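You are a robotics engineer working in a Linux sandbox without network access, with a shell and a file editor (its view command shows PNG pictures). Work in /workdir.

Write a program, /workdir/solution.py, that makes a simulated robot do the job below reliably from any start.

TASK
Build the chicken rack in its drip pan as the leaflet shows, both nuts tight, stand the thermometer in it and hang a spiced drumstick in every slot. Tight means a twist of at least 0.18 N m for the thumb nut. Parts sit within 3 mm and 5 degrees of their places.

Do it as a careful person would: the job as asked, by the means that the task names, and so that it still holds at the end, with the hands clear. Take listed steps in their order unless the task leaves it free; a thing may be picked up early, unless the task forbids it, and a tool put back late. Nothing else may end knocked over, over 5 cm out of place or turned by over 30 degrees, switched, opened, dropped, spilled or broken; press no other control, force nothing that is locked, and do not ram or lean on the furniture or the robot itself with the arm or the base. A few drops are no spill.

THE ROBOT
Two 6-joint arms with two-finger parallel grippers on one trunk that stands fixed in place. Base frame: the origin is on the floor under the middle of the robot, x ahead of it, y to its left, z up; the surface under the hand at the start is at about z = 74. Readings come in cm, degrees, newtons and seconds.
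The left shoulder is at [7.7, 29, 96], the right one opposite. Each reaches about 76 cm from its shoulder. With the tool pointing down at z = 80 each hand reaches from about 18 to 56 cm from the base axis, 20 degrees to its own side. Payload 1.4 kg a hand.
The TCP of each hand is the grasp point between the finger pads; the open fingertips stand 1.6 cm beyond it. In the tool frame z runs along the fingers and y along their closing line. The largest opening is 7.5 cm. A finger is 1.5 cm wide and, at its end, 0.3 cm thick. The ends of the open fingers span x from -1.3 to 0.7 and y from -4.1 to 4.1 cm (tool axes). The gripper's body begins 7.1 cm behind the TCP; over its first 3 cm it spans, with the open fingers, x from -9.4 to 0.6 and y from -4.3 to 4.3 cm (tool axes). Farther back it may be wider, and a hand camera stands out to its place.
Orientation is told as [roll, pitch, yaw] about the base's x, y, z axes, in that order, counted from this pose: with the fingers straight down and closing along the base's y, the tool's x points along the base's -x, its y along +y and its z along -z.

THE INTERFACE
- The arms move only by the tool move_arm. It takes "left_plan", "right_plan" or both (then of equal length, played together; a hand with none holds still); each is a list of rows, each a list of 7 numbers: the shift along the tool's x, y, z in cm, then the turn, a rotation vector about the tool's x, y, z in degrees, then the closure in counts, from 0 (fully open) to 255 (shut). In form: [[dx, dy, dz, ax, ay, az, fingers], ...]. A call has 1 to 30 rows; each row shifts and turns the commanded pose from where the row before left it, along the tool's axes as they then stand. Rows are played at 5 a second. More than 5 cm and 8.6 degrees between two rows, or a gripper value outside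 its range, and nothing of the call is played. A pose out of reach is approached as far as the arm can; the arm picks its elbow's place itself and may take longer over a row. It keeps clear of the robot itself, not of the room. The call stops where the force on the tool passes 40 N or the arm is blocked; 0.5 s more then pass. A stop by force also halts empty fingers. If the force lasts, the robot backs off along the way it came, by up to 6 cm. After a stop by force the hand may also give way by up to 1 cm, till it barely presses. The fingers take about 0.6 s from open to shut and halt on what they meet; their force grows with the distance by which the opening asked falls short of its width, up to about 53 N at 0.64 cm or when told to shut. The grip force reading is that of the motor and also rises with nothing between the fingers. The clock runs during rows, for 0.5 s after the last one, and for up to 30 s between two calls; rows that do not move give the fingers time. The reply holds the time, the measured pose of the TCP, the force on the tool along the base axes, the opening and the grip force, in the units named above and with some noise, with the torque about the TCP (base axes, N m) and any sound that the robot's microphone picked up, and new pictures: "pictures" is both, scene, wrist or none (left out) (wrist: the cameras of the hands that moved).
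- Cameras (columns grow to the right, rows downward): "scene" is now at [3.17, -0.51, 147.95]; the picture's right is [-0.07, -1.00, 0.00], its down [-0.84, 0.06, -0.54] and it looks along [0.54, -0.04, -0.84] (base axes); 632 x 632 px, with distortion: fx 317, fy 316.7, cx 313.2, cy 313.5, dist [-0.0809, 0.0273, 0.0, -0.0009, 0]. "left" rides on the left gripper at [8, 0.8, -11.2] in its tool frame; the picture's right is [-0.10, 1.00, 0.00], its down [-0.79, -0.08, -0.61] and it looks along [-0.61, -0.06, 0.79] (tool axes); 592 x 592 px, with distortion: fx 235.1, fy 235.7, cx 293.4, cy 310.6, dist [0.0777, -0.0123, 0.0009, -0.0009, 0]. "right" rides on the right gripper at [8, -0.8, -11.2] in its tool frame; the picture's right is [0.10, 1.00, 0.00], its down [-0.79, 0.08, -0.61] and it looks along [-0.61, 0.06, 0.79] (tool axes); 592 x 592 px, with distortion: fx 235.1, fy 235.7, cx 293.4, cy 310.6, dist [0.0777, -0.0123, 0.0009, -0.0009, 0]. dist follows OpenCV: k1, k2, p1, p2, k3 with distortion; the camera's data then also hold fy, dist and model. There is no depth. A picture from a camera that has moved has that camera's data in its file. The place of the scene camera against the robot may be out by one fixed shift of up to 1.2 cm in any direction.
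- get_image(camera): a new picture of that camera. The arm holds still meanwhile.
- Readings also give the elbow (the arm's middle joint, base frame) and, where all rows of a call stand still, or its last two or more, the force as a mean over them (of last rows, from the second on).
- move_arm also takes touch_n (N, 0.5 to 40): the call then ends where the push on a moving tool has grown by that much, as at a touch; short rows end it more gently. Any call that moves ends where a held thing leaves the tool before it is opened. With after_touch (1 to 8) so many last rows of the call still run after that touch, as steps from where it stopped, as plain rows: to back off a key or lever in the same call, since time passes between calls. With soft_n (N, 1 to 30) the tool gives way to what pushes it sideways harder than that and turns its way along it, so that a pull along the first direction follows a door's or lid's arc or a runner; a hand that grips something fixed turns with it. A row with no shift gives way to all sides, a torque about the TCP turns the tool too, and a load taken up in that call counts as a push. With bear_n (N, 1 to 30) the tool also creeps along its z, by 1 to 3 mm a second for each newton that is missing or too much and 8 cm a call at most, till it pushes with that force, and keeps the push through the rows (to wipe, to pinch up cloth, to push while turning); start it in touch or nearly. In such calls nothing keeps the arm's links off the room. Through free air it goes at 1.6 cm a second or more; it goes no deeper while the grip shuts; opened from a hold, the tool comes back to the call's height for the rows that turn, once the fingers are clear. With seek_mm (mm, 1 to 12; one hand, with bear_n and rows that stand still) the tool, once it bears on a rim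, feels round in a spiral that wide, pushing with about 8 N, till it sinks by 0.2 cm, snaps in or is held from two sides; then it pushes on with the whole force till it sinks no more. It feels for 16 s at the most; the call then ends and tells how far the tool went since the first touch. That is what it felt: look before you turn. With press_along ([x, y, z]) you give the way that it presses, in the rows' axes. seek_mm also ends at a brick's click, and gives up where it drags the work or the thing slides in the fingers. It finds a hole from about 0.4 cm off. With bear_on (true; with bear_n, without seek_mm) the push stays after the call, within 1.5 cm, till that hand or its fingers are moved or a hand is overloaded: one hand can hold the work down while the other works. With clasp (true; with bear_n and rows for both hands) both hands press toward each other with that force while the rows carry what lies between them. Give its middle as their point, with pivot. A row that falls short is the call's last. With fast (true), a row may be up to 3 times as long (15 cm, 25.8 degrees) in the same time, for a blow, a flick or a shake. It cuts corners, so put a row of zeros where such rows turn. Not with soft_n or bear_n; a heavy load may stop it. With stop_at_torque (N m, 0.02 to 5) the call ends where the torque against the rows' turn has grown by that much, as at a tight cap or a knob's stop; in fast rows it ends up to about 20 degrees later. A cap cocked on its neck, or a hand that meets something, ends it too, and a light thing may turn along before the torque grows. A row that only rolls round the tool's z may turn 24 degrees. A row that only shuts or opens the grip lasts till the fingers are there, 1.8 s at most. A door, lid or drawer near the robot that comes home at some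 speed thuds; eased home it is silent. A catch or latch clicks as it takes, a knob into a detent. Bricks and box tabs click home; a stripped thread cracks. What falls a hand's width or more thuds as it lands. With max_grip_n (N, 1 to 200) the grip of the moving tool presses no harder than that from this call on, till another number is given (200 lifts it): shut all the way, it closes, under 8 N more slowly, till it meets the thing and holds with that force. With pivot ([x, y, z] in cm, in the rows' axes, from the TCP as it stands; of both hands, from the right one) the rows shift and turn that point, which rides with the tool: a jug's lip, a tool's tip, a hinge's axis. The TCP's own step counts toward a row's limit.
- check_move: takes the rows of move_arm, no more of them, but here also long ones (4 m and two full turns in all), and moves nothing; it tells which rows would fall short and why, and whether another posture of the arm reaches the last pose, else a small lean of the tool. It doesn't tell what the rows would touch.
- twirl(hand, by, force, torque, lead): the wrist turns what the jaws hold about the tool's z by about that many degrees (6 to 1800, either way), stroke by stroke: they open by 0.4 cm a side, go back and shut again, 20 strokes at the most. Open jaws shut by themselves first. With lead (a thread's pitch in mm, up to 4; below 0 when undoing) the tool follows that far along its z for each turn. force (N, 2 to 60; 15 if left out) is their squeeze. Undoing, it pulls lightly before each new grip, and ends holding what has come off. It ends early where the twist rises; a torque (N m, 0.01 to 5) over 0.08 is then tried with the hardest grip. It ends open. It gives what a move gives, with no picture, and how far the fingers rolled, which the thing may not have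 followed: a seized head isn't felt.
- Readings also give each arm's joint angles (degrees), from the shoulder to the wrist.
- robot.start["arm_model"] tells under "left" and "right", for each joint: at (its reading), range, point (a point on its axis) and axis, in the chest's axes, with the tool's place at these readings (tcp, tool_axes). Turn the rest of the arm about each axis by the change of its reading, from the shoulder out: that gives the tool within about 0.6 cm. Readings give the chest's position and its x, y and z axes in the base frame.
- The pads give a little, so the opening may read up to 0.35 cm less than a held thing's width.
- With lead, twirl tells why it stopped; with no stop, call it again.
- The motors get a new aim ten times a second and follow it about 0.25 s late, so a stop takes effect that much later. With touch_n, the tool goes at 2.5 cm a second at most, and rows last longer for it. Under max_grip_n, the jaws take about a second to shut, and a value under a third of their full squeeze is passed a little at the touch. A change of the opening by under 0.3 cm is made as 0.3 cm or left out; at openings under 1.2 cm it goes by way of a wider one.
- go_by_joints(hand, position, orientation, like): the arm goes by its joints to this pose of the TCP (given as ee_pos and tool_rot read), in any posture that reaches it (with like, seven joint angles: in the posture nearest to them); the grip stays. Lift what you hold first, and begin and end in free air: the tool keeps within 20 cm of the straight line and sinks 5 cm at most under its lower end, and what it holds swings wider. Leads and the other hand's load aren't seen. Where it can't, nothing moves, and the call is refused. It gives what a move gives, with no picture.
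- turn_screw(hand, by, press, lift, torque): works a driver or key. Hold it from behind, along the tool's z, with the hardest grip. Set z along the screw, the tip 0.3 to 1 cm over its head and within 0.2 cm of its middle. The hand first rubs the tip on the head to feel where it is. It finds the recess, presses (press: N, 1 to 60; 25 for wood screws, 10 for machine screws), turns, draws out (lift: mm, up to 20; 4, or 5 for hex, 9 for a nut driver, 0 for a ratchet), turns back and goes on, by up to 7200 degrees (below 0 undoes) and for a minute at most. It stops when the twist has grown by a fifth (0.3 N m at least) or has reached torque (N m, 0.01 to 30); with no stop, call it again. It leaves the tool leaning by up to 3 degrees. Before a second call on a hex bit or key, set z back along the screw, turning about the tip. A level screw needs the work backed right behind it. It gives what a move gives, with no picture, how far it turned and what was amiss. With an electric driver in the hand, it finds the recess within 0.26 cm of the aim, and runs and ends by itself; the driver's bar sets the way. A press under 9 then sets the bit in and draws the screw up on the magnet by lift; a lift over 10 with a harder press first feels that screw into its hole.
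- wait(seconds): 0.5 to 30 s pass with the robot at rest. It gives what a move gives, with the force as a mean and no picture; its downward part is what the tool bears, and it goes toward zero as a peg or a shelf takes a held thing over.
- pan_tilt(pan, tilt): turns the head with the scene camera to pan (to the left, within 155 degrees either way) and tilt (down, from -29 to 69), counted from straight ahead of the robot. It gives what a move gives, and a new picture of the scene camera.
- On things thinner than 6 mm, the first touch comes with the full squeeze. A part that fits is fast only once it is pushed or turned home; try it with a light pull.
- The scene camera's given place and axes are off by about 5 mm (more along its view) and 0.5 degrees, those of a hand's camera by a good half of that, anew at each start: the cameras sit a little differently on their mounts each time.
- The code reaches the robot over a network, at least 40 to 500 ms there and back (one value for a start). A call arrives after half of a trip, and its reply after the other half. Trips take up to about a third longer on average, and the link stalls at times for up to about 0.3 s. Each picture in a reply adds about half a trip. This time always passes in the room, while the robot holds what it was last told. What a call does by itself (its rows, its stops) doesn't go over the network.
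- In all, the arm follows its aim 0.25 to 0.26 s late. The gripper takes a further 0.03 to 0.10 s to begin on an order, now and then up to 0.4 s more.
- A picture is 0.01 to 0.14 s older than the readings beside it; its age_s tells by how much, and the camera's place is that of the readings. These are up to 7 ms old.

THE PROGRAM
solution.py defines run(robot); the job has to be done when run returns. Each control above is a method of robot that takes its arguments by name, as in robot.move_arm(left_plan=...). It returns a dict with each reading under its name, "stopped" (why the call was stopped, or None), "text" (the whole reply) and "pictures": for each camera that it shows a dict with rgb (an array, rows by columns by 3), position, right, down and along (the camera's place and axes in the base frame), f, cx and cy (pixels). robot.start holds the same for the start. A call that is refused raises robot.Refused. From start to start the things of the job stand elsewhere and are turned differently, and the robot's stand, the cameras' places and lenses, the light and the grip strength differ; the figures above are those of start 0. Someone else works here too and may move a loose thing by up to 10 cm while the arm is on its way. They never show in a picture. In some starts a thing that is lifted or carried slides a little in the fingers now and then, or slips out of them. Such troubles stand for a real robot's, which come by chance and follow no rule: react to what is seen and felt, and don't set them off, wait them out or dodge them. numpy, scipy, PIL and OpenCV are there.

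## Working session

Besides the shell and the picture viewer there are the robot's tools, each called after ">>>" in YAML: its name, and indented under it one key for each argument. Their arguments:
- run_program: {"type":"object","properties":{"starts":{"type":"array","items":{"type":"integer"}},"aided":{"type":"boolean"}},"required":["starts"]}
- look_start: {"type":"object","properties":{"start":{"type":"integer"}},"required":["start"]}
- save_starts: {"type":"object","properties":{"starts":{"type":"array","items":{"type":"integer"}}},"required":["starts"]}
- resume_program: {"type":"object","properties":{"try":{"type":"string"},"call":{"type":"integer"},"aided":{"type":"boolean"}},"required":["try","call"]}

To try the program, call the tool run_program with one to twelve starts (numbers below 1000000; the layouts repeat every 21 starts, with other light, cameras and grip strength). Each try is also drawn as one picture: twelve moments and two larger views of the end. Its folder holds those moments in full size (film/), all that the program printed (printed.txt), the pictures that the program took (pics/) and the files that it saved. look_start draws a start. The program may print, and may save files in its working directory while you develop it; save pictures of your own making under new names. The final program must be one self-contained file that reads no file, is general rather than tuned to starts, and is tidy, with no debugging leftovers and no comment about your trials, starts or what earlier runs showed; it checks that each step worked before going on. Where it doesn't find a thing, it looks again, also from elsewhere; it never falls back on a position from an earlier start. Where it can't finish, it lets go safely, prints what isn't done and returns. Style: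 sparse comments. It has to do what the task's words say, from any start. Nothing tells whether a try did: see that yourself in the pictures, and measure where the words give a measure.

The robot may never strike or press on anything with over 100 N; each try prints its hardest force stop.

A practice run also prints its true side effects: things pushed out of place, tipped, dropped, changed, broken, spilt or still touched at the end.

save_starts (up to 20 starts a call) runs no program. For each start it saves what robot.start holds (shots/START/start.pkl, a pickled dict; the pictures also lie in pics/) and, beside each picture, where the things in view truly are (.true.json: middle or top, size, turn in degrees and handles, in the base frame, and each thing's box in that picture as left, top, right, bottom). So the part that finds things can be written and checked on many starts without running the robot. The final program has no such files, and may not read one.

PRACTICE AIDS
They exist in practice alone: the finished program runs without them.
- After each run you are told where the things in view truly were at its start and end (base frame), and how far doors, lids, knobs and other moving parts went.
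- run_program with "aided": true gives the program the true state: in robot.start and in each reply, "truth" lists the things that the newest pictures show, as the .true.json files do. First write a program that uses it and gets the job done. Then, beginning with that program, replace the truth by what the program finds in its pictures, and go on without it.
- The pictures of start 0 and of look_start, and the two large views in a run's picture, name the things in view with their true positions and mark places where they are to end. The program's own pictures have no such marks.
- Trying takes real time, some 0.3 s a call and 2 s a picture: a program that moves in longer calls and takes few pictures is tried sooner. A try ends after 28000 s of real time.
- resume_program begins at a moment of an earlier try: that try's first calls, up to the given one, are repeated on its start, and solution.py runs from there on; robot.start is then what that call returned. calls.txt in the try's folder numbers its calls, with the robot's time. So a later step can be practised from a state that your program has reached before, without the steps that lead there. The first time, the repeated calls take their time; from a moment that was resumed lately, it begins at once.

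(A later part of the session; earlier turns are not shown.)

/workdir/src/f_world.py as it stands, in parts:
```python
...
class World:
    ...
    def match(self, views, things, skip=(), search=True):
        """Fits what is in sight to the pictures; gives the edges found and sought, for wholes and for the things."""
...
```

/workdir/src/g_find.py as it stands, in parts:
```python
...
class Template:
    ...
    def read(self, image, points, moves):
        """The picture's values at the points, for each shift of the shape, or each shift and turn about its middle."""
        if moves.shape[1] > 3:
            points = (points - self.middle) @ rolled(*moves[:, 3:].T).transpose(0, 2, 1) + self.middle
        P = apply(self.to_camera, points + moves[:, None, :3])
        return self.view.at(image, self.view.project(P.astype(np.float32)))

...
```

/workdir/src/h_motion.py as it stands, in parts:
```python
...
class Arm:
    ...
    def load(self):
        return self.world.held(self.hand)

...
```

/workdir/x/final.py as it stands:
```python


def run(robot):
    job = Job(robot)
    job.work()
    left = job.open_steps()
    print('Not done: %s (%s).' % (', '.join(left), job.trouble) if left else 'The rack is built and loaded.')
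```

>>> run_program:
  starts: [170,174,88,142,114,153,149,157,150,168]
  aided: true

```text
start 170: the program ran to its end; ended at 591 s after 325 calls; force stops 0; side effects: none; picture: runs/046_start170/film.png
truly, at the start (base frame, cm): drip pan middle [38.6, -5.4, 75.0], turned -92.0 degrees; rack upright middle [27.5, -38.2, 82.2], turned -77.0 degrees; rack upright middle [36.4, -46.1, 82.2], turned -78.0 degrees; cross brace middle [34.5, 45.5, 74.6], turned 106.0 degrees; slotted rail middle [39.2, 32.8, 75.0], turned -89.0 degrees; oven thermometer middle [44.4, -35.5, 75.8], turned 157.0 degrees; spiced drumstick middle [24.1, 17.1, 76.5], turned 178.0 degrees; spiced drumstick middle [31.1, 16.9, 76.5], turned 178.0 degrees; spiced drumstick middle [38.1, 16.7, 76.5], turned 178.0 degrees; spiced drumstick middle [45.1, 16.5, 76.5], turned 178.0 degrees; spiced drumstick middle [52.1, 16.2, 76.5], turned 178.0 degrees; spiced drumstick middle [26.5, -22.7, 76.5], turned 0.0 degrees; spiced drumstick middle [33.5, -22.7, 76.5], turned 0.0 degrees; spiced drumstick middle [40.5, -22.7, 76.5], turned 0.0 degrees; spiced drumstick middle [47.5, -22.7, 76.5], turned 0.0 degrees; spiced drumstick middle [54.5, -22.7, 76.5], turned 0.0 degrees
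truly, at the end (base frame, cm): drip pan middle [38.6, -5.6, 75.0], turned -91.0 degrees; rack upright middle [25.2, -5.2, 82.6], turned -92.0 degrees; rack upright middle [52.1, -5.9, 82.6], turned -91.0 degrees; cross brace middle [38.7, -5.6, 76.2], turned 89.0 degrees; slotted rail middle [39.2, 32.8, 75.0], turned -89.0 degrees; oven thermometer middle [44.4, -35.5, 75.8], turned 157.0 degrees; spiced drumstick middle [24.1, 17.1, 76.5], turned 178.0 degrees; spiced drumstick middle [31.1, 16.9, 76.5], turned 178.0 degrees; spiced drumstick middle [38.1, 16.7, 76.5], turned 178.0 degrees; spiced drumstick middle [45.1, 16.5, 76.5], turned 178.0 degrees; spiced drumstick middle [52.1, 16.2, 76.5], turned 178.0 degrees; spiced drumstick middle [26.5, -22.7, 76.5], turned 0.0 degrees; spiced drumstick middle [33.5, -22.7, 76.5], turned 0.0 degrees; spiced drumstick middle [40.5, -22.7, 76.5], turned 0.0 degrees; spiced drumstick middle [47.5, -22.7, 76.5], turned 0.0 degrees; spiced drumstick middle [54.5, -22.7, 76.5], turned 0.0 degrees
ok 1 z0.0 t0; ok 1 z0.0 t0; ok 1 z0.0 t0; ok 1 z0.0 t0; open: 0

start 174: the program ran to its end; ended at 624 s after 329 calls; force stops 0; side effects: none; picture: runs/046_start174/film.png
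truly, at the start (base frame, cm): drip pan middle [43.4, -1.7, 75.0], turned -82.0 degrees; rack upright middle [33.7, -42.7, 82.2], turned -86.0 degrees; rack upright middle [41.5, -38.2, 82.2], turned -68.0 degrees; cross brace middle [50.2, 43.3, 74.6], turned 97.0 degrees; slotted rail middle [44.9, 33.7, 75.0], turned -86.0 degrees; oven thermometer middle [57.1, -52.3, 75.8], turned -41.0 degrees; spiced drumstick middle [31.2, 17.5, 76.5], turned -179.0 degrees; spiced drumstick middle [38.2, 17.6, 76.5], turned -179.0 degrees; spiced drumstick middle [45.2, 17.7, 76.5], turned -179.0 degrees; spiced drumstick middle [52.2, 17.8, 76.5], turned -179.0 degrees; spiced drumstick middle [59.2, 17.9, 76.5], turned -179.0 degrees; spiced drumstick middle [31.8, -22.0, 76.5], turned 1.0 degrees; spiced drumstick middle [38.8, -21.9, 76.5], turned 1.0 degrees; spiced drumstick middle [45.8, -21.7, 76.5], turned 1.0 degrees; spiced drumstick middle [52.8, -21.6, 76.5], turned 1.0 degrees; spiced drumstick middle [59.8, -21.4, 76.5], turned 1.0 degrees
truly, at the end (base frame, cm): drip pan middle [43.4, -1.7, 75.0], turned -82.0 degrees; rack upright middle [30.1, -3.4, 82.6], turned 98.0 degrees; rack upright middle [56.7, 0.1, 82.6], turned -82.0 degrees; cross brace middle [43.3, -1.7, 76.2], turned 98.0 degrees; slotted rail middle [44.9, 33.7, 75.0], turned -86.0 degrees; oven thermometer middle [57.1, -52.3, 75.8], turned -41.0 degrees; spiced drumstick middle [31.2, 17.5, 76.5], turned -179.0 degrees; spiced drumstick middle [38.2, 17.6, 76.5], turned -179.0 degrees; spiced drumstick middle [45.2, 17.7, 76.5], turned -179.0 degrees; spiced drumstick middle [52.2, 17.8, 76.5], turned -179.0 degrees; spiced drumstick middle [59.2, 17.9, 76.5], turned -179.0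 degrees; spiced drumstick middle [31.8, -22.0, 76.5], turned 1.0 degrees; spiced drumstick middle [38.8, -21.9, 76.5], turned 1.0 degrees; spiced drumstick middle [45.8, -21.7, 76.5], turned 1.0 degrees; spiced drumstick middle [52.8, -21.6, 76.5], turned 1.0 degrees; spiced drumstick middle [59.8, -21.4, 76.5], turned 1.0 degrees
ok 1 z0.0 t0; ok 1 z0.0 t0; ok 1 z0.0 t0; ok 1 z0.0 t0; open: 0

start 88: the program ran to its end; ended at 685 s after 368 calls; force stops 0; side effects: none; picture: runs/046_start88/film.png
truly, at the start (base frame, cm): drip pan middle [36.1, -5.2, 75.0], turned -80.0 degrees; rack upright middle [22.7, -44.5, 82.2], turned -84.0 degrees; rack upright middle [30.7, -46.0, 82.2], turned -102.0 degrees; cross brace middle [34.9, 41.1, 74.6], turned -91.0 degrees; slotted rail middle [37.6, 29.2, 75.0], turned -87.0 degrees; oven thermometer middle [55.2, -49.7, 75.8], turned -49.0 degrees; spiced drumstick middle [20.0, 14.9, 76.5], turned 179.0 degrees; spiced drumstick middle [27.0, 14.8, 76.5], turned 179.0 degrees; spiced drumstick middle [34.0, 14.6, 76.5], turned 179.0 degrees; spiced drumstick middle [41.0, 14.5, 76.5], turned 179.0 degrees; spiced drumstick middle [48.0, 14.4, 76.5], turned 179.0 degrees; spiced drumstick middle [22.4, -25.7, 76.5], turned -2.0 degrees; spiced drumstick middle [29.4, -25.9, 76.5], turned -2.0 degrees; spiced drumstick middle [36.4, -26.2, 76.5], turned -2.0 degrees; spiced drumstick middle [43.4, -26.5, 76.5], turned -2.0 degrees; spiced drumstick middle [50.4, -26.7, 76.5], turned -2.0 degrees
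truly, at the end (base frame, cm): drip pan middle [36.1, -5.2, 75.0], turned -80.0 degrees; rack upright middle [22.8, -7.4, 82.6], turned -80.0 degrees; rack upright middle [49.4, -3.0, 82.6], turned -80.0 degrees; cross brace middle [36.1, -5.2, 76.2], turned -80.0 degrees; slotted rail middle [37.6, 29.2, 75.0], turned -87.0 degrees; oven thermometer middle [55.2, -49.7, 75.8], turned -49.0 degrees; spiced drumstick middle [20.0, 14.9, 76.5], turned 179.0 degrees; spiced drumstick middle [27.0, 14.8, 76.5], turned 179.0 degrees; spiced drumstick middle [34.0, 14.6, 76.5], turned 179.0 degrees; spiced drumstick middle [41.0, 14.5, 76.5], turned 179.0 degrees; spiced drumstick middle [48.0, 14.4, 76.5], turned 179.0 degrees; spiced drumstick middle [22.4, -25.7, 76.5], turned -2.0 degrees; spiced drumstick middle [29.4, -26.0, 76.5], turned -2.0 degrees; spiced drumstick middle [36.4, -26.2, 76.5], turned -2.0 degrees; spiced drumstick middle [43.4, -26.5, 76.5], turned -2.0 degrees; spiced drumstick middle [50.4, -26.8, 76.5], turned -2.0 degrees
ok 1 z0.0 t0; ok 1 z0.0 t0; Trouble with the brace: stopped in row 1 (left hand): the held thing left the tool; the commanded pose is now the measured one.
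ok 1 z0.0 t0; ok 1 z0.0 t0; open: 0

start 142: the program ran to its end; ended at 1137 s after 442 calls; force stops 0; side effects: none; picture: runs/046_start142/film.png
truly, at the start (base frame, cm): drip pan middle [41.0, -3.7, 75.0], turned -86.0 degrees; rack upright middle [25.5, -42.8, 82.2], turned -102.0 degrees; rack upright middle [38.4, -37.4, 82.2], turned -109.0 degrees; cross brace middle [34.4, 45.0, 74.6], turned 102.0 degrees; slotted rail middle [40.0, 32.2, 75.0], turned 99.0 degrees; oven thermometer middle [63.0, -42.9, 75.8], turned 61.0 degrees; spiced drumstick middle [26.0, 14.3, 76.5], turned -180.0 degrees; spiced drumstick middle [33.0, 14.3, 76.5], turned -180.0 degrees; spiced drumstick middle [40.0, 14.3, 76.5], turned -180.0 degrees; spiced drumstick middle [47.0, 14.3, 76.5], turned -180.0 degrees; spiced drumstick middle [54.0, 14.3, 76.5], turned -180.0 degrees; spiced drumstick middle [25.7, -22.8, 76.5], turned -1.0 degrees; spiced drumstick middle [32.7, -22.9, 76.5], turned -1.0 degrees; spiced drumstick middle [39.7, -23.0, 76.5], turned -1.0 degrees; spiced drumstick middle [46.7, -23.1, 76.5], turned -1.0 degrees; spiced drumstick middle [53.7, -23.1, 76.5], turned -1.0 degrees
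truly, at the end (base frame, cm): drip pan middle [41.0, -4.0, 75.0], turned -87.0 degrees; rack upright middle [27.5, -4.8, 82.6], turned -87.0 degrees; rack upright middle [54.4, -3.2, 82.6], turned -87.0 degrees; cross brace middle [40.9, -4.1, 76.2], turned 93.0 degrees; slotted rail middle [40.0, 32.2, 75.0], turned 99.0 degrees; oven thermometer middle [63.0, -42.9, 75.8], turned 61.0 degrees; spiced drumstick middle [26.0, 14.3, 76.5], turned -180.0 degrees; spiced drumstick middle [33.0, 14.3, 76.5], turned -180.0 degrees; spiced drumstick middle [40.0, 14.3, 76.5], turned -180.0 degrees; spiced drumstick middle [47.0, 14.3, 76.5], turned -180.0 degrees; spiced drumstick middle [54.0, 14.3, 76.5], turned -180.0 degrees; spiced drumstick middle [25.7, -22.8, 76.5], turned -1.0 degrees; spiced drumstick middle [32.7, -22.9, 76.5], turned -1.0 degrees; spiced drumstick middle [39.7, -23.0, 76.5], turned -1.0 degrees; spiced drumstick middle [46.7, -23.1, 76.5], turned -1.0 degrees; spiced drumstick middle [53.7, -23.1, 76.5], turned -1.0 degrees
ok 0 z0.0 t0; Trouble with the brace: the brace does not sit right.
Trouble with the brace: the fingers missed the brace.
Trouble with the brace: the fingers missed the brace.
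Trouble with the brace: the fingers missed the brace.
Trouble with the brace: there is no grip on the brace.
Trouble with the brace: there is no grip on the brace.
Trouble with the brace: the fingers missed the brace.
open: 1

start 114: the program ran to its end; ended at 810 s after 405 calls; force stops 0; side effects: none; picture: runs/046_start114/film.png
truly, at the start (base frame, cm): drip pan middle [54.0, -5.2, 75.0], turned -91.0 degrees; rack upright middle [43.6, -42.5, 82.2], turned -102.0 degrees; rack upright middle [51.6, -43.8, 82.2], turned -66.0 degrees; cross brace middle [55.3, 40.6, 74.6], turned 83.0 degrees; slotted rail middle [56.1, 29.7, 75.0], turned -85.0 degrees; oven thermometer middle [76.5, -47.3, 75.8], turned 105.0 degrees; spiced drumstick middle [41.5, 14.6, 76.5], turned 180.0 degrees; spiced drumstick middle [48.5, 14.6, 76.5], turned 180.0 degrees; spiced drumstick middle [55.5, 14.6, 76.5], turned 180.0 degrees; spiced drumstick middle [62.5, 14.5, 76.5], turned 180.0 degrees; spiced drumstick middle [69.5, 14.5, 76.5], turned 180.0 degrees; spiced drumstick middle [40.3, -25.1, 76.5], turned -1.0 degrees; spiced drumstick middle [47.3, -25.3, 76.5], turned -1.0 degrees; spiced drumstick middle [54.3, -25.4, 76.5], turned -1.0 degrees; spiced drumstick middle [61.3, -25.6, 76.5], turned -1.0 degrees; spiced drumstick middle [68.3, -25.7, 76.5], turned -1.0 degrees
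truly, at the end (base frame, cm): drip pan middle [46.1, -5.1, 75.0], turned -91.0 degrees; rack upright middle [59.5, -5.4, 82.6], turned -91.0 degrees; rack upright middle [32.6, -4.8, 82.6], turned -91.0 degrees; cross brace middle [46.2, -5.2, 76.2], turned 89.0 degrees; slotted rail middle [56.1, 29.7, 75.0], turned -85.0 degrees; oven thermometer middle [76.5, -47.3, 75.8], turned 105.0 degrees; spiced drumstick middle [41.5, 14.6, 76.5], turned 180.0 degrees; spiced drumstick middle [48.5, 14.6, 76.5], turned 180.0 degrees; spiced drumstick middle [55.5, 14.6, 76.5], turned 180.0 degrees; spiced drumstick middle [62.5, 14.5, 76.5], turned 180.0 degrees; spiced drumstick middle [69.5, 14.5, 76.5], turned 180.0 degrees; spiced drumstick middle [40.3, -25.1, 76.5], turned -1.0 degrees; spiced drumstick middle [47.3, -25.3, 76.5], turned -1.0 degrees; spiced drumstick middle [54.3, -25.4, 76.5], turned -1.0 degrees; spiced drumstick middle [61.3, -25.6, 76.5], turned -1.0 degrees; spiced drumstick middle [68.3, -25.7, 76.5], turned -1.0 degrees
Trouble with the brace: the brace did not go in.
ok 1 z0.0 t0; ok 1 z0.0 t0; ok 1 z0.0 t0; ok 1 z0.0 t0; open: 0

start 153: the program ran to its end; ended at 2833 s after 1137 calls; force stops 0; side effects: none; picture: runs/046_start153/film.png
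truly, at the start (base frame, cm): drip pan middle [43.4, -1.7, 75.0], turned -82.0 degrees; rack upright middle [33.7, -42.7, 82.2], turned -86.0 degrees; rack upright middle [41.5, -38.2, 82.2], turned -68.0 degrees; cross brace middle [50.2, 43.3, 74.6], turned 97.0 degrees; slotted rail middle [44.9, 33.7, 75.0], turned -86.0 degrees; oven thermometer middle [57.1, -52.3, 75.8], turned -41.0 degrees; spiced drumstick middle [31.2, 17.5, 76.5], turned -179.0 degrees; spiced drumstick middle [38.2, 17.6, 76.5], turned -179.0 degrees; spiced drumstick middle [45.2, 17.7, 76.5], turned -179.0 degrees; spiced drumstick middle [52.2, 17.8, 76.5], turned -179.0 degrees; spiced drumstick middle [59.2, 17.9, 76.5], turned -179.0 degrees; spiced drumstick middle [31.8, -22.0, 76.5], turned 1.0 degrees; spiced drumstick middle [38.8, -21.9, 76.5], turned 1.0 degrees; spiced drumstick middle [45.8, -21.7, 76.5], turned 1.0 degrees; spiced drumstick middle [52.8, -21.6, 76.5], turned 1.0 degrees; spiced drumstick middle [59.8, -21.4, 76.5], turned 1.0 degrees
truly, at the end (base frame, cm): drip pan middle [43.4, -1.7, 75.0], turned -82.0 degrees; rack upright middle [30.1, -3.5, 82.6], turned -82.0 degrees; rack upright middle [63.1, 0.9, 77.6], turned -82.0 degrees; cross brace middle [43.6, -1.8, 77.1], turned 98.0 degrees; slotted rail middle [44.9, 33.7, 75.0], turned -86.0 degrees; oven thermometer middle [57.1, -52.3, 75.8], turned -41.0 degrees; spiced drumstick middle [31.2, 17.5, 76.5], turned -179.0 degrees; spiced drumstick middle [38.2, 17.6, 76.5], turned -179.0 degrees; spiced drumstick middle [45.2, 17.7, 76.5], turned -179.0 degrees; spiced drumstick middle [52.2, 17.8, 76.5], turned -179.0 degrees; spiced drumstick middle [59.2, 17.9, 76.5], turned -179.0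 degrees; spiced drumstick middle [31.8, -22.0, 76.5], turned 1.0 degrees; spiced drumstick middle [38.8, -21.9, 76.5], turned 1.0 degrees; spiced drumstick middle [45.8, -21.7, 76.5], turned 1.0 degrees; spiced drumstick middle [52.8, -21.6, 76.5], turned 1.0 degrees; spiced drumstick middle [59.8, -21.4, 76.5], turned 1.0 degrees
ok 1 z0.0 t0; ok 1 z0.0 t0; ok 0 z0.9 t4; Trouble with the brace: the brace does not sit right.
Trouble with the brace: the upright cannot be found.
Trouble with the far upright: the upright cannot be found.
Trouble with the far upright: no grip on the upright leads to its place.
Trouble with the far upright: the block is not where it was.
Trouble with the far upright: no grip on the upright leads to its place.
Trouble with putting back the block: the block is not where it was.
Trouble with the far upright: the block is not where it was.
Trouble with the far upright: the block is not where it was.
Trouble with the far upright: the block is not where it was.
open: 2

start 149: the program ran to its end; ended at 610 s after 296 calls; force stops 0; side effects: none; picture: runs/046_start149/film.png
truly, at the start (base frame, cm): drip pan middle [38.6, -5.4, 75.0], turned -92.0 degrees; rack upright middle [27.5, -38.2, 82.2], turned -77.0 degrees; rack upright middle [36.4, -46.1, 82.2], turned -78.0 degrees; cross brace middle [34.5, 45.5, 74.6], turned 106.0 degrees; slotted rail middle [39.2, 32.8, 75.0], turned -89.0 degrees; oven thermometer middle [44.4, -35.5, 75.8], turned 157.0 degrees; spiced drumstick middle [24.1, 17.1, 76.5], turned 178.0 degrees; spiced drumstick middle [31.1, 16.9, 76.5], turned 178.0 degrees; spiced drumstick middle [38.1, 16.7, 76.5], turned 178.0 degrees; spiced drumstick middle [45.1, 16.5, 76.5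], turned 178.0 degrees; spiced drumstick middle [52.1, 16.2, 76.5], turned 178.0 degrees; spiced drumstick middle [26.5, -22.7, 76.5], turned 0.0 degrees; spiced drumstick middle [33.5, -22.7, 76.5], turned 0.0 degrees; spiced drumstick middle [40.5, -22.7, 76.5], turned 0.0 degrees; spiced drumstick middle [47.5, -22.7, 76.5], turned 0.0 degrees; spiced drumstick middle [54.5, -22.7, 76.5], turned 0.0 degrees
truly, at the end (base frame, cm): drip pan middle [38.6, -5.4, 75.0], turned -92.0 degrees; rack upright middle [25.1, -5.1, 82.6], turned -92.0 degrees; rack upright middle [52.0, -5.9, 82.6], turned -92.0 degrees; cross brace middle [38.6, -5.5, 76.2], turned 88.0 degrees; slotted rail middle [39.2, 32.8, 75.0], turned -89.0 degrees; oven thermometer middle [44.4, -35.5, 75.8], turned 157.0 degrees; spiced drumstick middle [24.1, 17.1, 76.5], turned 178.0 degrees; spiced drumstick middle [31.1, 16.9, 76.5], turned 178.0 degrees; spiced drumstick middle [38.1, 16.7, 76.5], turned 178.0 degrees; spiced drumstick middle [45.1, 16.5, 76.5], turned 178.0 degrees; spiced drumstick middle [52.1, 16.2, 76.5], turned 178.0 degrees; spiced drumstick middle [26.5, -22.7, 76.5], turned 0.0 degrees; spiced drumstick middle [33.5, -22.7, 76.5], turned 0.0 degrees; spiced drumstick middle [40.5, -22.7, 76.5], turned 0.0 degrees; spiced drumstick middle [47.5, -22.7, 76.5], turned 0.0 degrees; spiced drumstick middle [54.5, -22.7, 76.5], turned 0.0 degrees
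ok 1 z0.0 t0; ok 1 z0.0 t0; ok 1 z0.0 t0; ok 1 z0.0 t0; open: 0

start 157: the program ran to its end; ended at 895 s after 451 calls; force stops 0; side effects: none; picture: runs/046_start157/film.png
truly, at the start (base frame, cm): drip pan middle [56.2, -2.6, 75.0], turned -86.0 degrees; rack upright middle [43.1, -46.0, 82.2], turned -79.0 degrees; rack upright middle [57.2, -46.1, 82.2], turned -81.0 degrees; cross brace middle [51.0, 46.0, 74.6], turned -98.0 degrees; slotted rail middle [54.0, 35.0, 75.0], turned -94.0 degrees; oven thermometer middle [75.2, -35.5, 75.8], turned 24.0 degrees; spiced drumstick middle [42.1, 18.8, 76.5], turned 178.0 degrees; spiced drumstick middle [49.1, 18.6, 76.5], turned 178.0 degrees; spiced drumstick middle [56.1, 18.4, 76.5], turned 178.0 degrees; spiced drumstick middle [63.1, 18.2, 76.5], turned 178.0 degrees; spiced drumstick middle [70.1, 18.1, 76.5], turned 178.0 degrees; spiced drumstick middle [40.9, -22.0, 76.5], turned 0.0 degrees; spiced drumstick middle [47.9, -22.0, 76.5], turned 0.0 degrees; spiced drumstick middle [54.9, -22.0, 76.5], turned 0.0 degrees; spiced drumstick middle [61.9, -22.0, 76.5], turned 0.0 degrees; spiced drumstick middle [68.9, -22.0, 76.5], turned 0.0 degrees
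truly, at the end (base frame, cm): drip pan middle [46.2, -2.0, 75.0], turned -87.0 degrees; rack upright middle [59.7, -1.3, 82.6], turned -87.0 degrees; rack upright middle [32.8, -2.7, 82.6], turned 93.0 degrees; cross brace middle [46.3, -2.0, 76.2], turned -87.0 degrees; slotted rail middle [54.0, 35.0, 75.0], turned -94.0 degrees; oven thermometer middle [75.2, -35.5, 75.8], turned 24.0 degrees; spiced drumstick middle [42.1, 18.8, 76.5], turned 178.0 degrees; spiced drumstick middle [49.1, 18.6, 76.5], turned 178.0 degrees; spiced drumstick middle [56.1, 18.4, 76.5], turned 178.0 degrees; spiced drumstick middle [63.1, 18.2, 76.5], turned 178.0 degrees; spiced drumstick middle [70.1, 18.1, 76.5], turned 178.0 degrees; spiced drumstick middle [40.9, -22.0, 76.5], turned 0.0 degrees; spiced drumstick middle [47.9, -22.0, 76.5], turned 0.0 degrees; spiced drumstick middle [54.9, -22.0, 76.5], turned 0.0 degrees; spiced drumstick middle [61.9, -22.0, 76.5], turned 0.0 degrees; spiced drumstick middle [68.9, -22.0, 76.5], turned 0.0 degrees
Trouble with the brace: the brace did not go in.
ok 1 z0.0 t0; ok 1 z0.0 t0; ok 1 z0.0 t0; ok 1 z0.0 t0; open: 0

start 150: the program ran to its end; ended at 663 s after 306 calls; force stops 0; side effects: none; picture: runs/046_start150/film.png
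truly, at the start (base frame, cm): drip pan middle [44.9, -10.4, 75.0], turned 87.0 degrees; rack upright middle [33.7, -47.5, 82.2], turned -79.0 degrees; rack upright middle [40.3, -46.7, 82.2], turned -92.0 degrees; cross brace middle [49.4, 39.4, 74.6], turned -87.0 degrees; slotted rail middle [43.9, 29.3, 75.0], turned -93.0 degrees; oven thermometer middle [27.2, -47.7, 75.8], turned 6.0 degrees; spiced drumstick middle [32.9, 14.6, 76.5], turned 176.0 degrees; spiced drumstick middle [39.9, 14.1, 76.5], turned 176.0 degrees; spiced drumstick middle [46.9, 13.7, 76.5], turned 176.0 degrees; spiced drumstick middle [53.9, 13.2, 76.5], turned 176.0 degrees; spiced drumstick middle [60.9, 12.8, 76.5], turned 176.0 degrees; spiced drumstick middle [31.8, -28.9, 76.5], turned -5.0 degrees; spiced drumstick middle [38.7, -29.5, 76.5], turned -5.0 degrees; spiced drumstick middle [45.7, -30.2, 76.5], turned -5.0 degrees; spiced drumstick middle [52.7, -30.8, 76.5], turned -5.0 degrees; spiced drumstick middle [59.6, -31.4, 76.5], turned -5.0 degrees
truly, at the end (base frame, cm): drip pan middle [44.9, -10.4, 75.0], turned 87.0 degrees; rack upright middle [31.4, -9.7, 82.6], turned -93.0 degrees; rack upright middle [58.3, -11.3, 82.6], turned -93.0 degrees; cross brace middle [44.9, -10.5, 76.2], turned -93.0 degrees; slotted rail middle [43.9, 29.3, 75.0], turned -93.0 degrees; oven thermometer middle [27.2, -47.7, 75.8], turned 6.0 degrees; spiced drumstick middle [32.9, 14.6, 76.5], turned 176.0 degrees; spiced drumstick middle [39.9, 14.1, 76.5], turned 176.0 degrees; spiced drumstick middle [46.9, 13.7, 76.5], turned 176.0 degrees; spiced drumstick middle [53.9, 13.2, 76.5], turned 176.0 degrees; spiced drumstick middle [60.9, 12.8, 76.5], turned 176.0 degrees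; spiced drumstick middle [31.8, -28.9, 76.5], turned -5.0 degrees; spiced drumstick middle [38.7, -29.5, 76.5], turned -5.0 degrees; spiced drumstick middle [45.7, -30.2, 76.5], turned -5.0 degrees; spiced drumstick middle [52.7, -30.8, 76.5], turned -5.0 degrees; spiced drumstick middle [59.6, -31.4, 76.5], turned -5.0 degrees
ok 1 z0.0 t0; ok 1 z0.0 t0; ok 1 z0.0 t0; ok 1 z0.0 t0; open: 0

start 168: the program ran to its end; ended at 713 s after 323 calls; force stops 0; side effects: none; picture: runs/046_start168/film.png
truly, at the start (base frame, cm): drip pan middle [49.7, -4.8, 75.0], turned -92.0 degrees; rack upright middle [36.8, -39.0, 82.2], turned -87.0 degrees; rack upright middle [45.5, -37.5, 82.2], turned -61.0 degrees; cross brace middle [44.8, 44.5, 74.6], turned -93.0 degrees; slotted rail middle [59.7, 33.6, 75.0], turned -98.0 degrees; oven thermometer middle [34.4, -49.8, 75.8], turned 75.0 degrees; spiced drumstick middle [36.7, 16.1, 76.5], turned 178.0 degrees; spiced drumstick middle [43.7, 15.8, 76.5], turned 178.0 degrees; spiced drumstick middle [50.7, 15.6, 76.5], turned 178.0 degrees; spiced drumstick middle [57.7, 15.3, 76.5], turned 178.0 degrees; spiced drumstick middle [64.6, 15.0, 76.5], turned 178.0 degrees; spiced drumstick middle [35.9, -22.5, 76.5], turned -2.0 degrees; spiced drumstick middle [42.9, -22.7, 76.5], turned -2.0 degrees; spiced drumstick middle [49.9, -23.0, 76.5], turned -2.0 degrees; spiced drumstick middle [56.8, -23.3, 76.5], turned -2.0 degrees; spiced drumstick middle [63.8, -23.6, 76.5], turned -2.0 degrees
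truly, at the end (base frame, cm): drip pan middle [43.8, -3.7, 75.0], turned -93.0 degrees; rack upright middle [30.3, -3.1, 82.6], turned -93.0 degrees; rack upright middle [57.2, -4.4, 82.6], turned -93.0 degrees; cross brace middle [43.8, -3.8, 76.2], turned -93.0 degrees; slotted rail middle [59.7, 33.6, 75.0], turned -98.0 degrees; oven thermometer middle [34.4, -49.8, 75.8], turned 75.0 degrees; spiced drumstick middle [36.7, 16.1, 76.5], turned 178.0 degrees; spiced drumstick middle [43.7, 15.8, 76.5], turned 178.0 degrees; spiced drumstick middle [50.7, 15.6, 76.5], turned 178.0 degrees; spiced drumstick middle [57.7, 15.3, 76.5], turned 178.0 degrees; spiced drumstick middle [64.6, 15.0, 76.5], turned 178.0 degrees; spiced drumstick middle [35.9, -22.5, 76.5], turned -2.0 degrees; spiced drumstick middle [42.9, -22.7, 76.5], turned -2.0 degrees; spiced drumstick middle [49.9, -23.0, 76.5], turned -2.0 degrees; spiced drumstick middle [56.8, -23.3, 76.5], turned -2.0 degrees; spiced drumstick middle [63.8, -23.6, 76.5], turned -2.0 degrees
ok 1 z0.0 t0; ok 1 z0.0 t0; ok 1 z0.0 t0; ok 1 z0.0 t0; open: 0
```

```bash
cd /workdir
cat > v/br3.py <<'E'
import pickle,sys,glob,re,numpy as np
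for d in sorted(sum([glob.glob('/workdir/runs/'+a) for a in sys.argv[1:]],[])):
    L=pickle.load(open(d+'/log.pkl','rb')); T=open(d+'/dbg.txt').read().split('\n'); on=False; out=[]
    def truth(n):
        for k in range(n,max(n-3,0),-1):
            b=[t for t in L[k][2].get('truth') or [] if 'brace' in t['name']]
            if b: return '%.1f/%d'%(b[0]['centre'][2]-76.2,b[0]['tilt'])
    for l in T:
        if 'STEP' in l: on='the brace' in l; on and out.append('\n   ')
        if not on: continue
        if 'FORCED' in l: out.append('F')
        m=re.match(r'\s*(\d+)\s+(seen|deep|choose)\s*\[([^\]]*)',l)
        if m:
            v=[float(x) for x in m[3].split()]
            if m[2]=='deep': out.append('(%.2f'%v[2])
            if m[2]=='seen': out.append('%.2f y%.2f T%s)'%(v[2],v[1],truth(int(m[1]))))
            if m[2]=='choose': out.append('CH %.2f o%.2f d%.2f,%.2f T%s'%(v[0],max(v[1:16]),*v[16:],truth(int(m[1]))))
    print(d.split('start')[-1],*out)
E
v/py v/br3.py '046*'
```

```text
114 
    (-0.55 -0.49 y-0.06 T1.4/2) (-0.62 -0.50 y0.02 T1.4/2) (-0.70 -0.50 y-0.04 T1.3/1) (-0.87 -0.53 y-0.07 T0.9/2) 
    (-0.64 0.02 y0.24 T1.3/1) (-1.03 -0.89 y-0.05 T0.8/3) CH 0.88 o0.65 d0.53,0.71 T0.0/0 
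    F (-1.09 -1.08 y-0.02 T0.6/2) CH 0.89 o0.72 d0.56,0.83 T0.0/0 
    F (-1.09 -0.94 y-0.04 T0.7/2) CH 1.00 o0.70 d0.57,0.78 T0.0/0 
    (-1.02 -1.07 y0.03 T0.6/2) CH 0.99 o0.76 d0.51,0.80 T0.0/0
142 
    (-1.01 -0.83 y-0.06 T0.9/2) CH 0.80 o0.77 d0.64,0.82 T0.0/0 
    
    
    
    
    
   
149 
    (-1.19 -1.22 y0.01 T0.6/3) CH 0.93 o0.70 d0.75,0.61 T0.0/0 
    F (-1.07 -1.06 y-0.02 T0.6/2) CH 0.83 o0.72 d0.64,0.42 T0.0/0 
    F (-1.06 -1.28 y-0.03 T0.5/2) CH 0.94 o0.66 d0.44,0.77 T0.0/0 
    (-1.00 -0.78 y-0.06 T0.8/2) CH 0.90 o0.70 d0.67,0.47 T0.0/0
150 
    (-0.85 -0.98 y0.02 T0.9/4) CH 0.95 o0.63 d0.47,0.73 T0.0/0 
    F (-0.62 0.06 y-0.07 T1.4/2) (-1.06 -1.05 y0.05 T0.7/3) CH 0.94 o0.65 d0.82,0.61 T0.0/0 
    F (-0.48 -0.07 y-0.11 T1.3/1) (-1.21 -1.14 y-0.04 T0.5/2) CH 0.90 o0.67 d0.67,0.64 T0.0/0 
    (-0.65 -0.04 y-0.08 T1.2/1) (-1.15 -1.11 y-0.06 T0.6/3) CH 0.94 o0.69 d0.52,0.52 T0.0/0
153 
    (-1.12 -1.32 y0.11 T0.6/3) CH 0.83 o0.57 d0.77,0.72 T0.0/0 
    F (-0.59 -0.02 y-0.00 T1.3/1) (-1.07 -1.02 y-0.07 T0.7/4) CH 0.97 o0.76 d0.75,0.88 T0.0/0 
    F (-0.80 -0.77 y-0.11 T1.1/4) CH 0.42 o0.77 d0.33,0.26 T0.9/4 
   
157 
    (-0.73 -0.01 y0.26 T1.3/1) (-0.45 0.04 y0.04 T1.5/2) 
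    (-0.96 -1.23 y0.03 T0.8/3) CH 0.99 o0.78 d0.42,0.74 T0.0/0 
    F (-1.05 -1.27 y0.01 T0.4/1) CH 0.93 o0.77 d0.79,0.60 T0.0/0 
    F (-0.61 -0.15 y-0.05 T1.2/1) (-1.02 -1.08 y-0.05 T0.6/2) CH 0.96 o0.65 d0.54,0.60 T0.0/0 
    (-1.03 -0.93 y0.01 T0.6/2) CH 0.91 o0.75 d0.70,0.58 T0.0/0
168 
    (-0.96 -0.94 y0.03 T0.7/3) CH 0.92 o0.60 d0.53,0.67 T0.0/0 
    F (-1.00 -1.03 y-0.05 T0.7/3) CH 0.91 o0.69 d0.53,0.81 T0.0/0 
    F (-1.02 -0.85 y0.03 T0.8/3) CH 0.89 o0.65 d0.47,0.67 T0.0/0 
    (-0.96 -0.97 y-0.06 T0.7/2) CH 0.99 o0.67 d0.54,0.82 T0.0/0
170 
    (-0.98 -1.25 y-0.12 T0.7/2) CH 0.85 o0.66 d0.52,0.50 T0.0/0 
    F (-1.02 -0.95 y-0.07 T0.8/2) CH 0.89 o0.49 d0.49,0.59 T0.0/0 
    F (-1.01 -0.42 y0.05 T0.9/3) (-1.05 -1.00 y0.06 T0.7/5) CH 0.82 o0.46 d0.40,0.66 T0.0/0 
    (-0.88 -1.16 y-0.11 T0.7/2) CH 0.88 o0.70 d0.75,0.66 T0.0/0
174 
    (-0.70 -0.07 y0.08 T1.3/1) (-0.98 -0.86 y0.06 T0.7/2) CH 0.99 o0.67 d0.54,0.71 T0.0/0 
    F (-1.05 -1.05 y-0.05 T0.5/2) CH 0.95 o0.57 d0.51,0.57 T0.0/0 
    F (-1.00 -0.48 y-0.08 T0.9/2) (-1.01 -0.73 y-0.12 T0.7/4) CH 0.94 o0.59 d0.69,0.53 T0.0/0 
    (-0.66 0.00 y0.13 T1.3/1) (-1.21 -0.99 y-0.08 T0.6/2) CH 1.06 o0.79 d0.55,0.83 T0.0/0
88 
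    (-0.91 -0.96 y0.06 T0.8/4) CH 0.88 o0.52 d0.77,0.69 T0.0/0 
    F (-0.69 -0.43 y-0.04 T1.2/1) (-1.01 -0.70 y0.09 T0.8/1) CH 0.91 o0.53 d0.57,0.43 T0.0/0 
    F 
    (-0.81 -0.06 y0.18 T1.3/3) (-1.05 -1.03 y0.14 T0.7/4) CH 0.90 o0.56 d0.56,0.78 T0.0/0 
    (-0.59 -0.09 y0.10 T1.3/1) (-0.68 -0.08 y0.09 T1.3/4) (-1.03 -0.97 y0.02 T0.7/4) CH 0.90 o0.59 d0.50,0.56 T0.0/0
```

```bash
cd /workdir && ls && wc -l src/* && cat fin.sh mk.sh && ls -t runs 2>/dev/null | head -30
```

```text
ed.py
fin.sh
mk.sh
old
pics
runs
shots
solution.py
src
start0
v
x
   102 src/a_geom.py
   148 src/b_shape.py
   177 src/c_parts.py
   117 src/d_arm.py
   115 src/e_vision.py
   483 src/f_world.py
   189 src/g_find.py
   304 src/h_motion.py
   121 src/i_grasp.py
   189 src/j_look.py
   286 src/k_carry.py
   579 src/l_job.py
  2810 total
#!/bin/bash
# builds the tidy solution.py
cd /workdir; cat src/[a-z]_*.py x/final.py | grep -v '# DEV$' > solution.py; python -c "import ast;ast.parse(open('/workdir/solution.py').read())"; grep -n 'say(' solution.py; wc -l solution.py
#!/bin/bash
# mk.sh [extra files]: builds solution.py from src/[a-z]_*.py plus optional experiment files
cd /workdir; cat src/[a-z]_*.py "$@" > solution.py; python -c "import ast;ast.parse(open('/workdir/solution.py').read())"
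046_start153
046_start142
046_start157
046_start114
046_start88
046_start168
046_start150
046_start174
046_start170
046_start149
045_start153
045_start107
045_start168
045_start157
045_start88
045_start163
045_start186
045_start150
045_start142
045_start171
045_start174
045_start170
044_start174
043_start170
042_start174
041_start174
040_start181
040_start177
040_start169
040_start168
```

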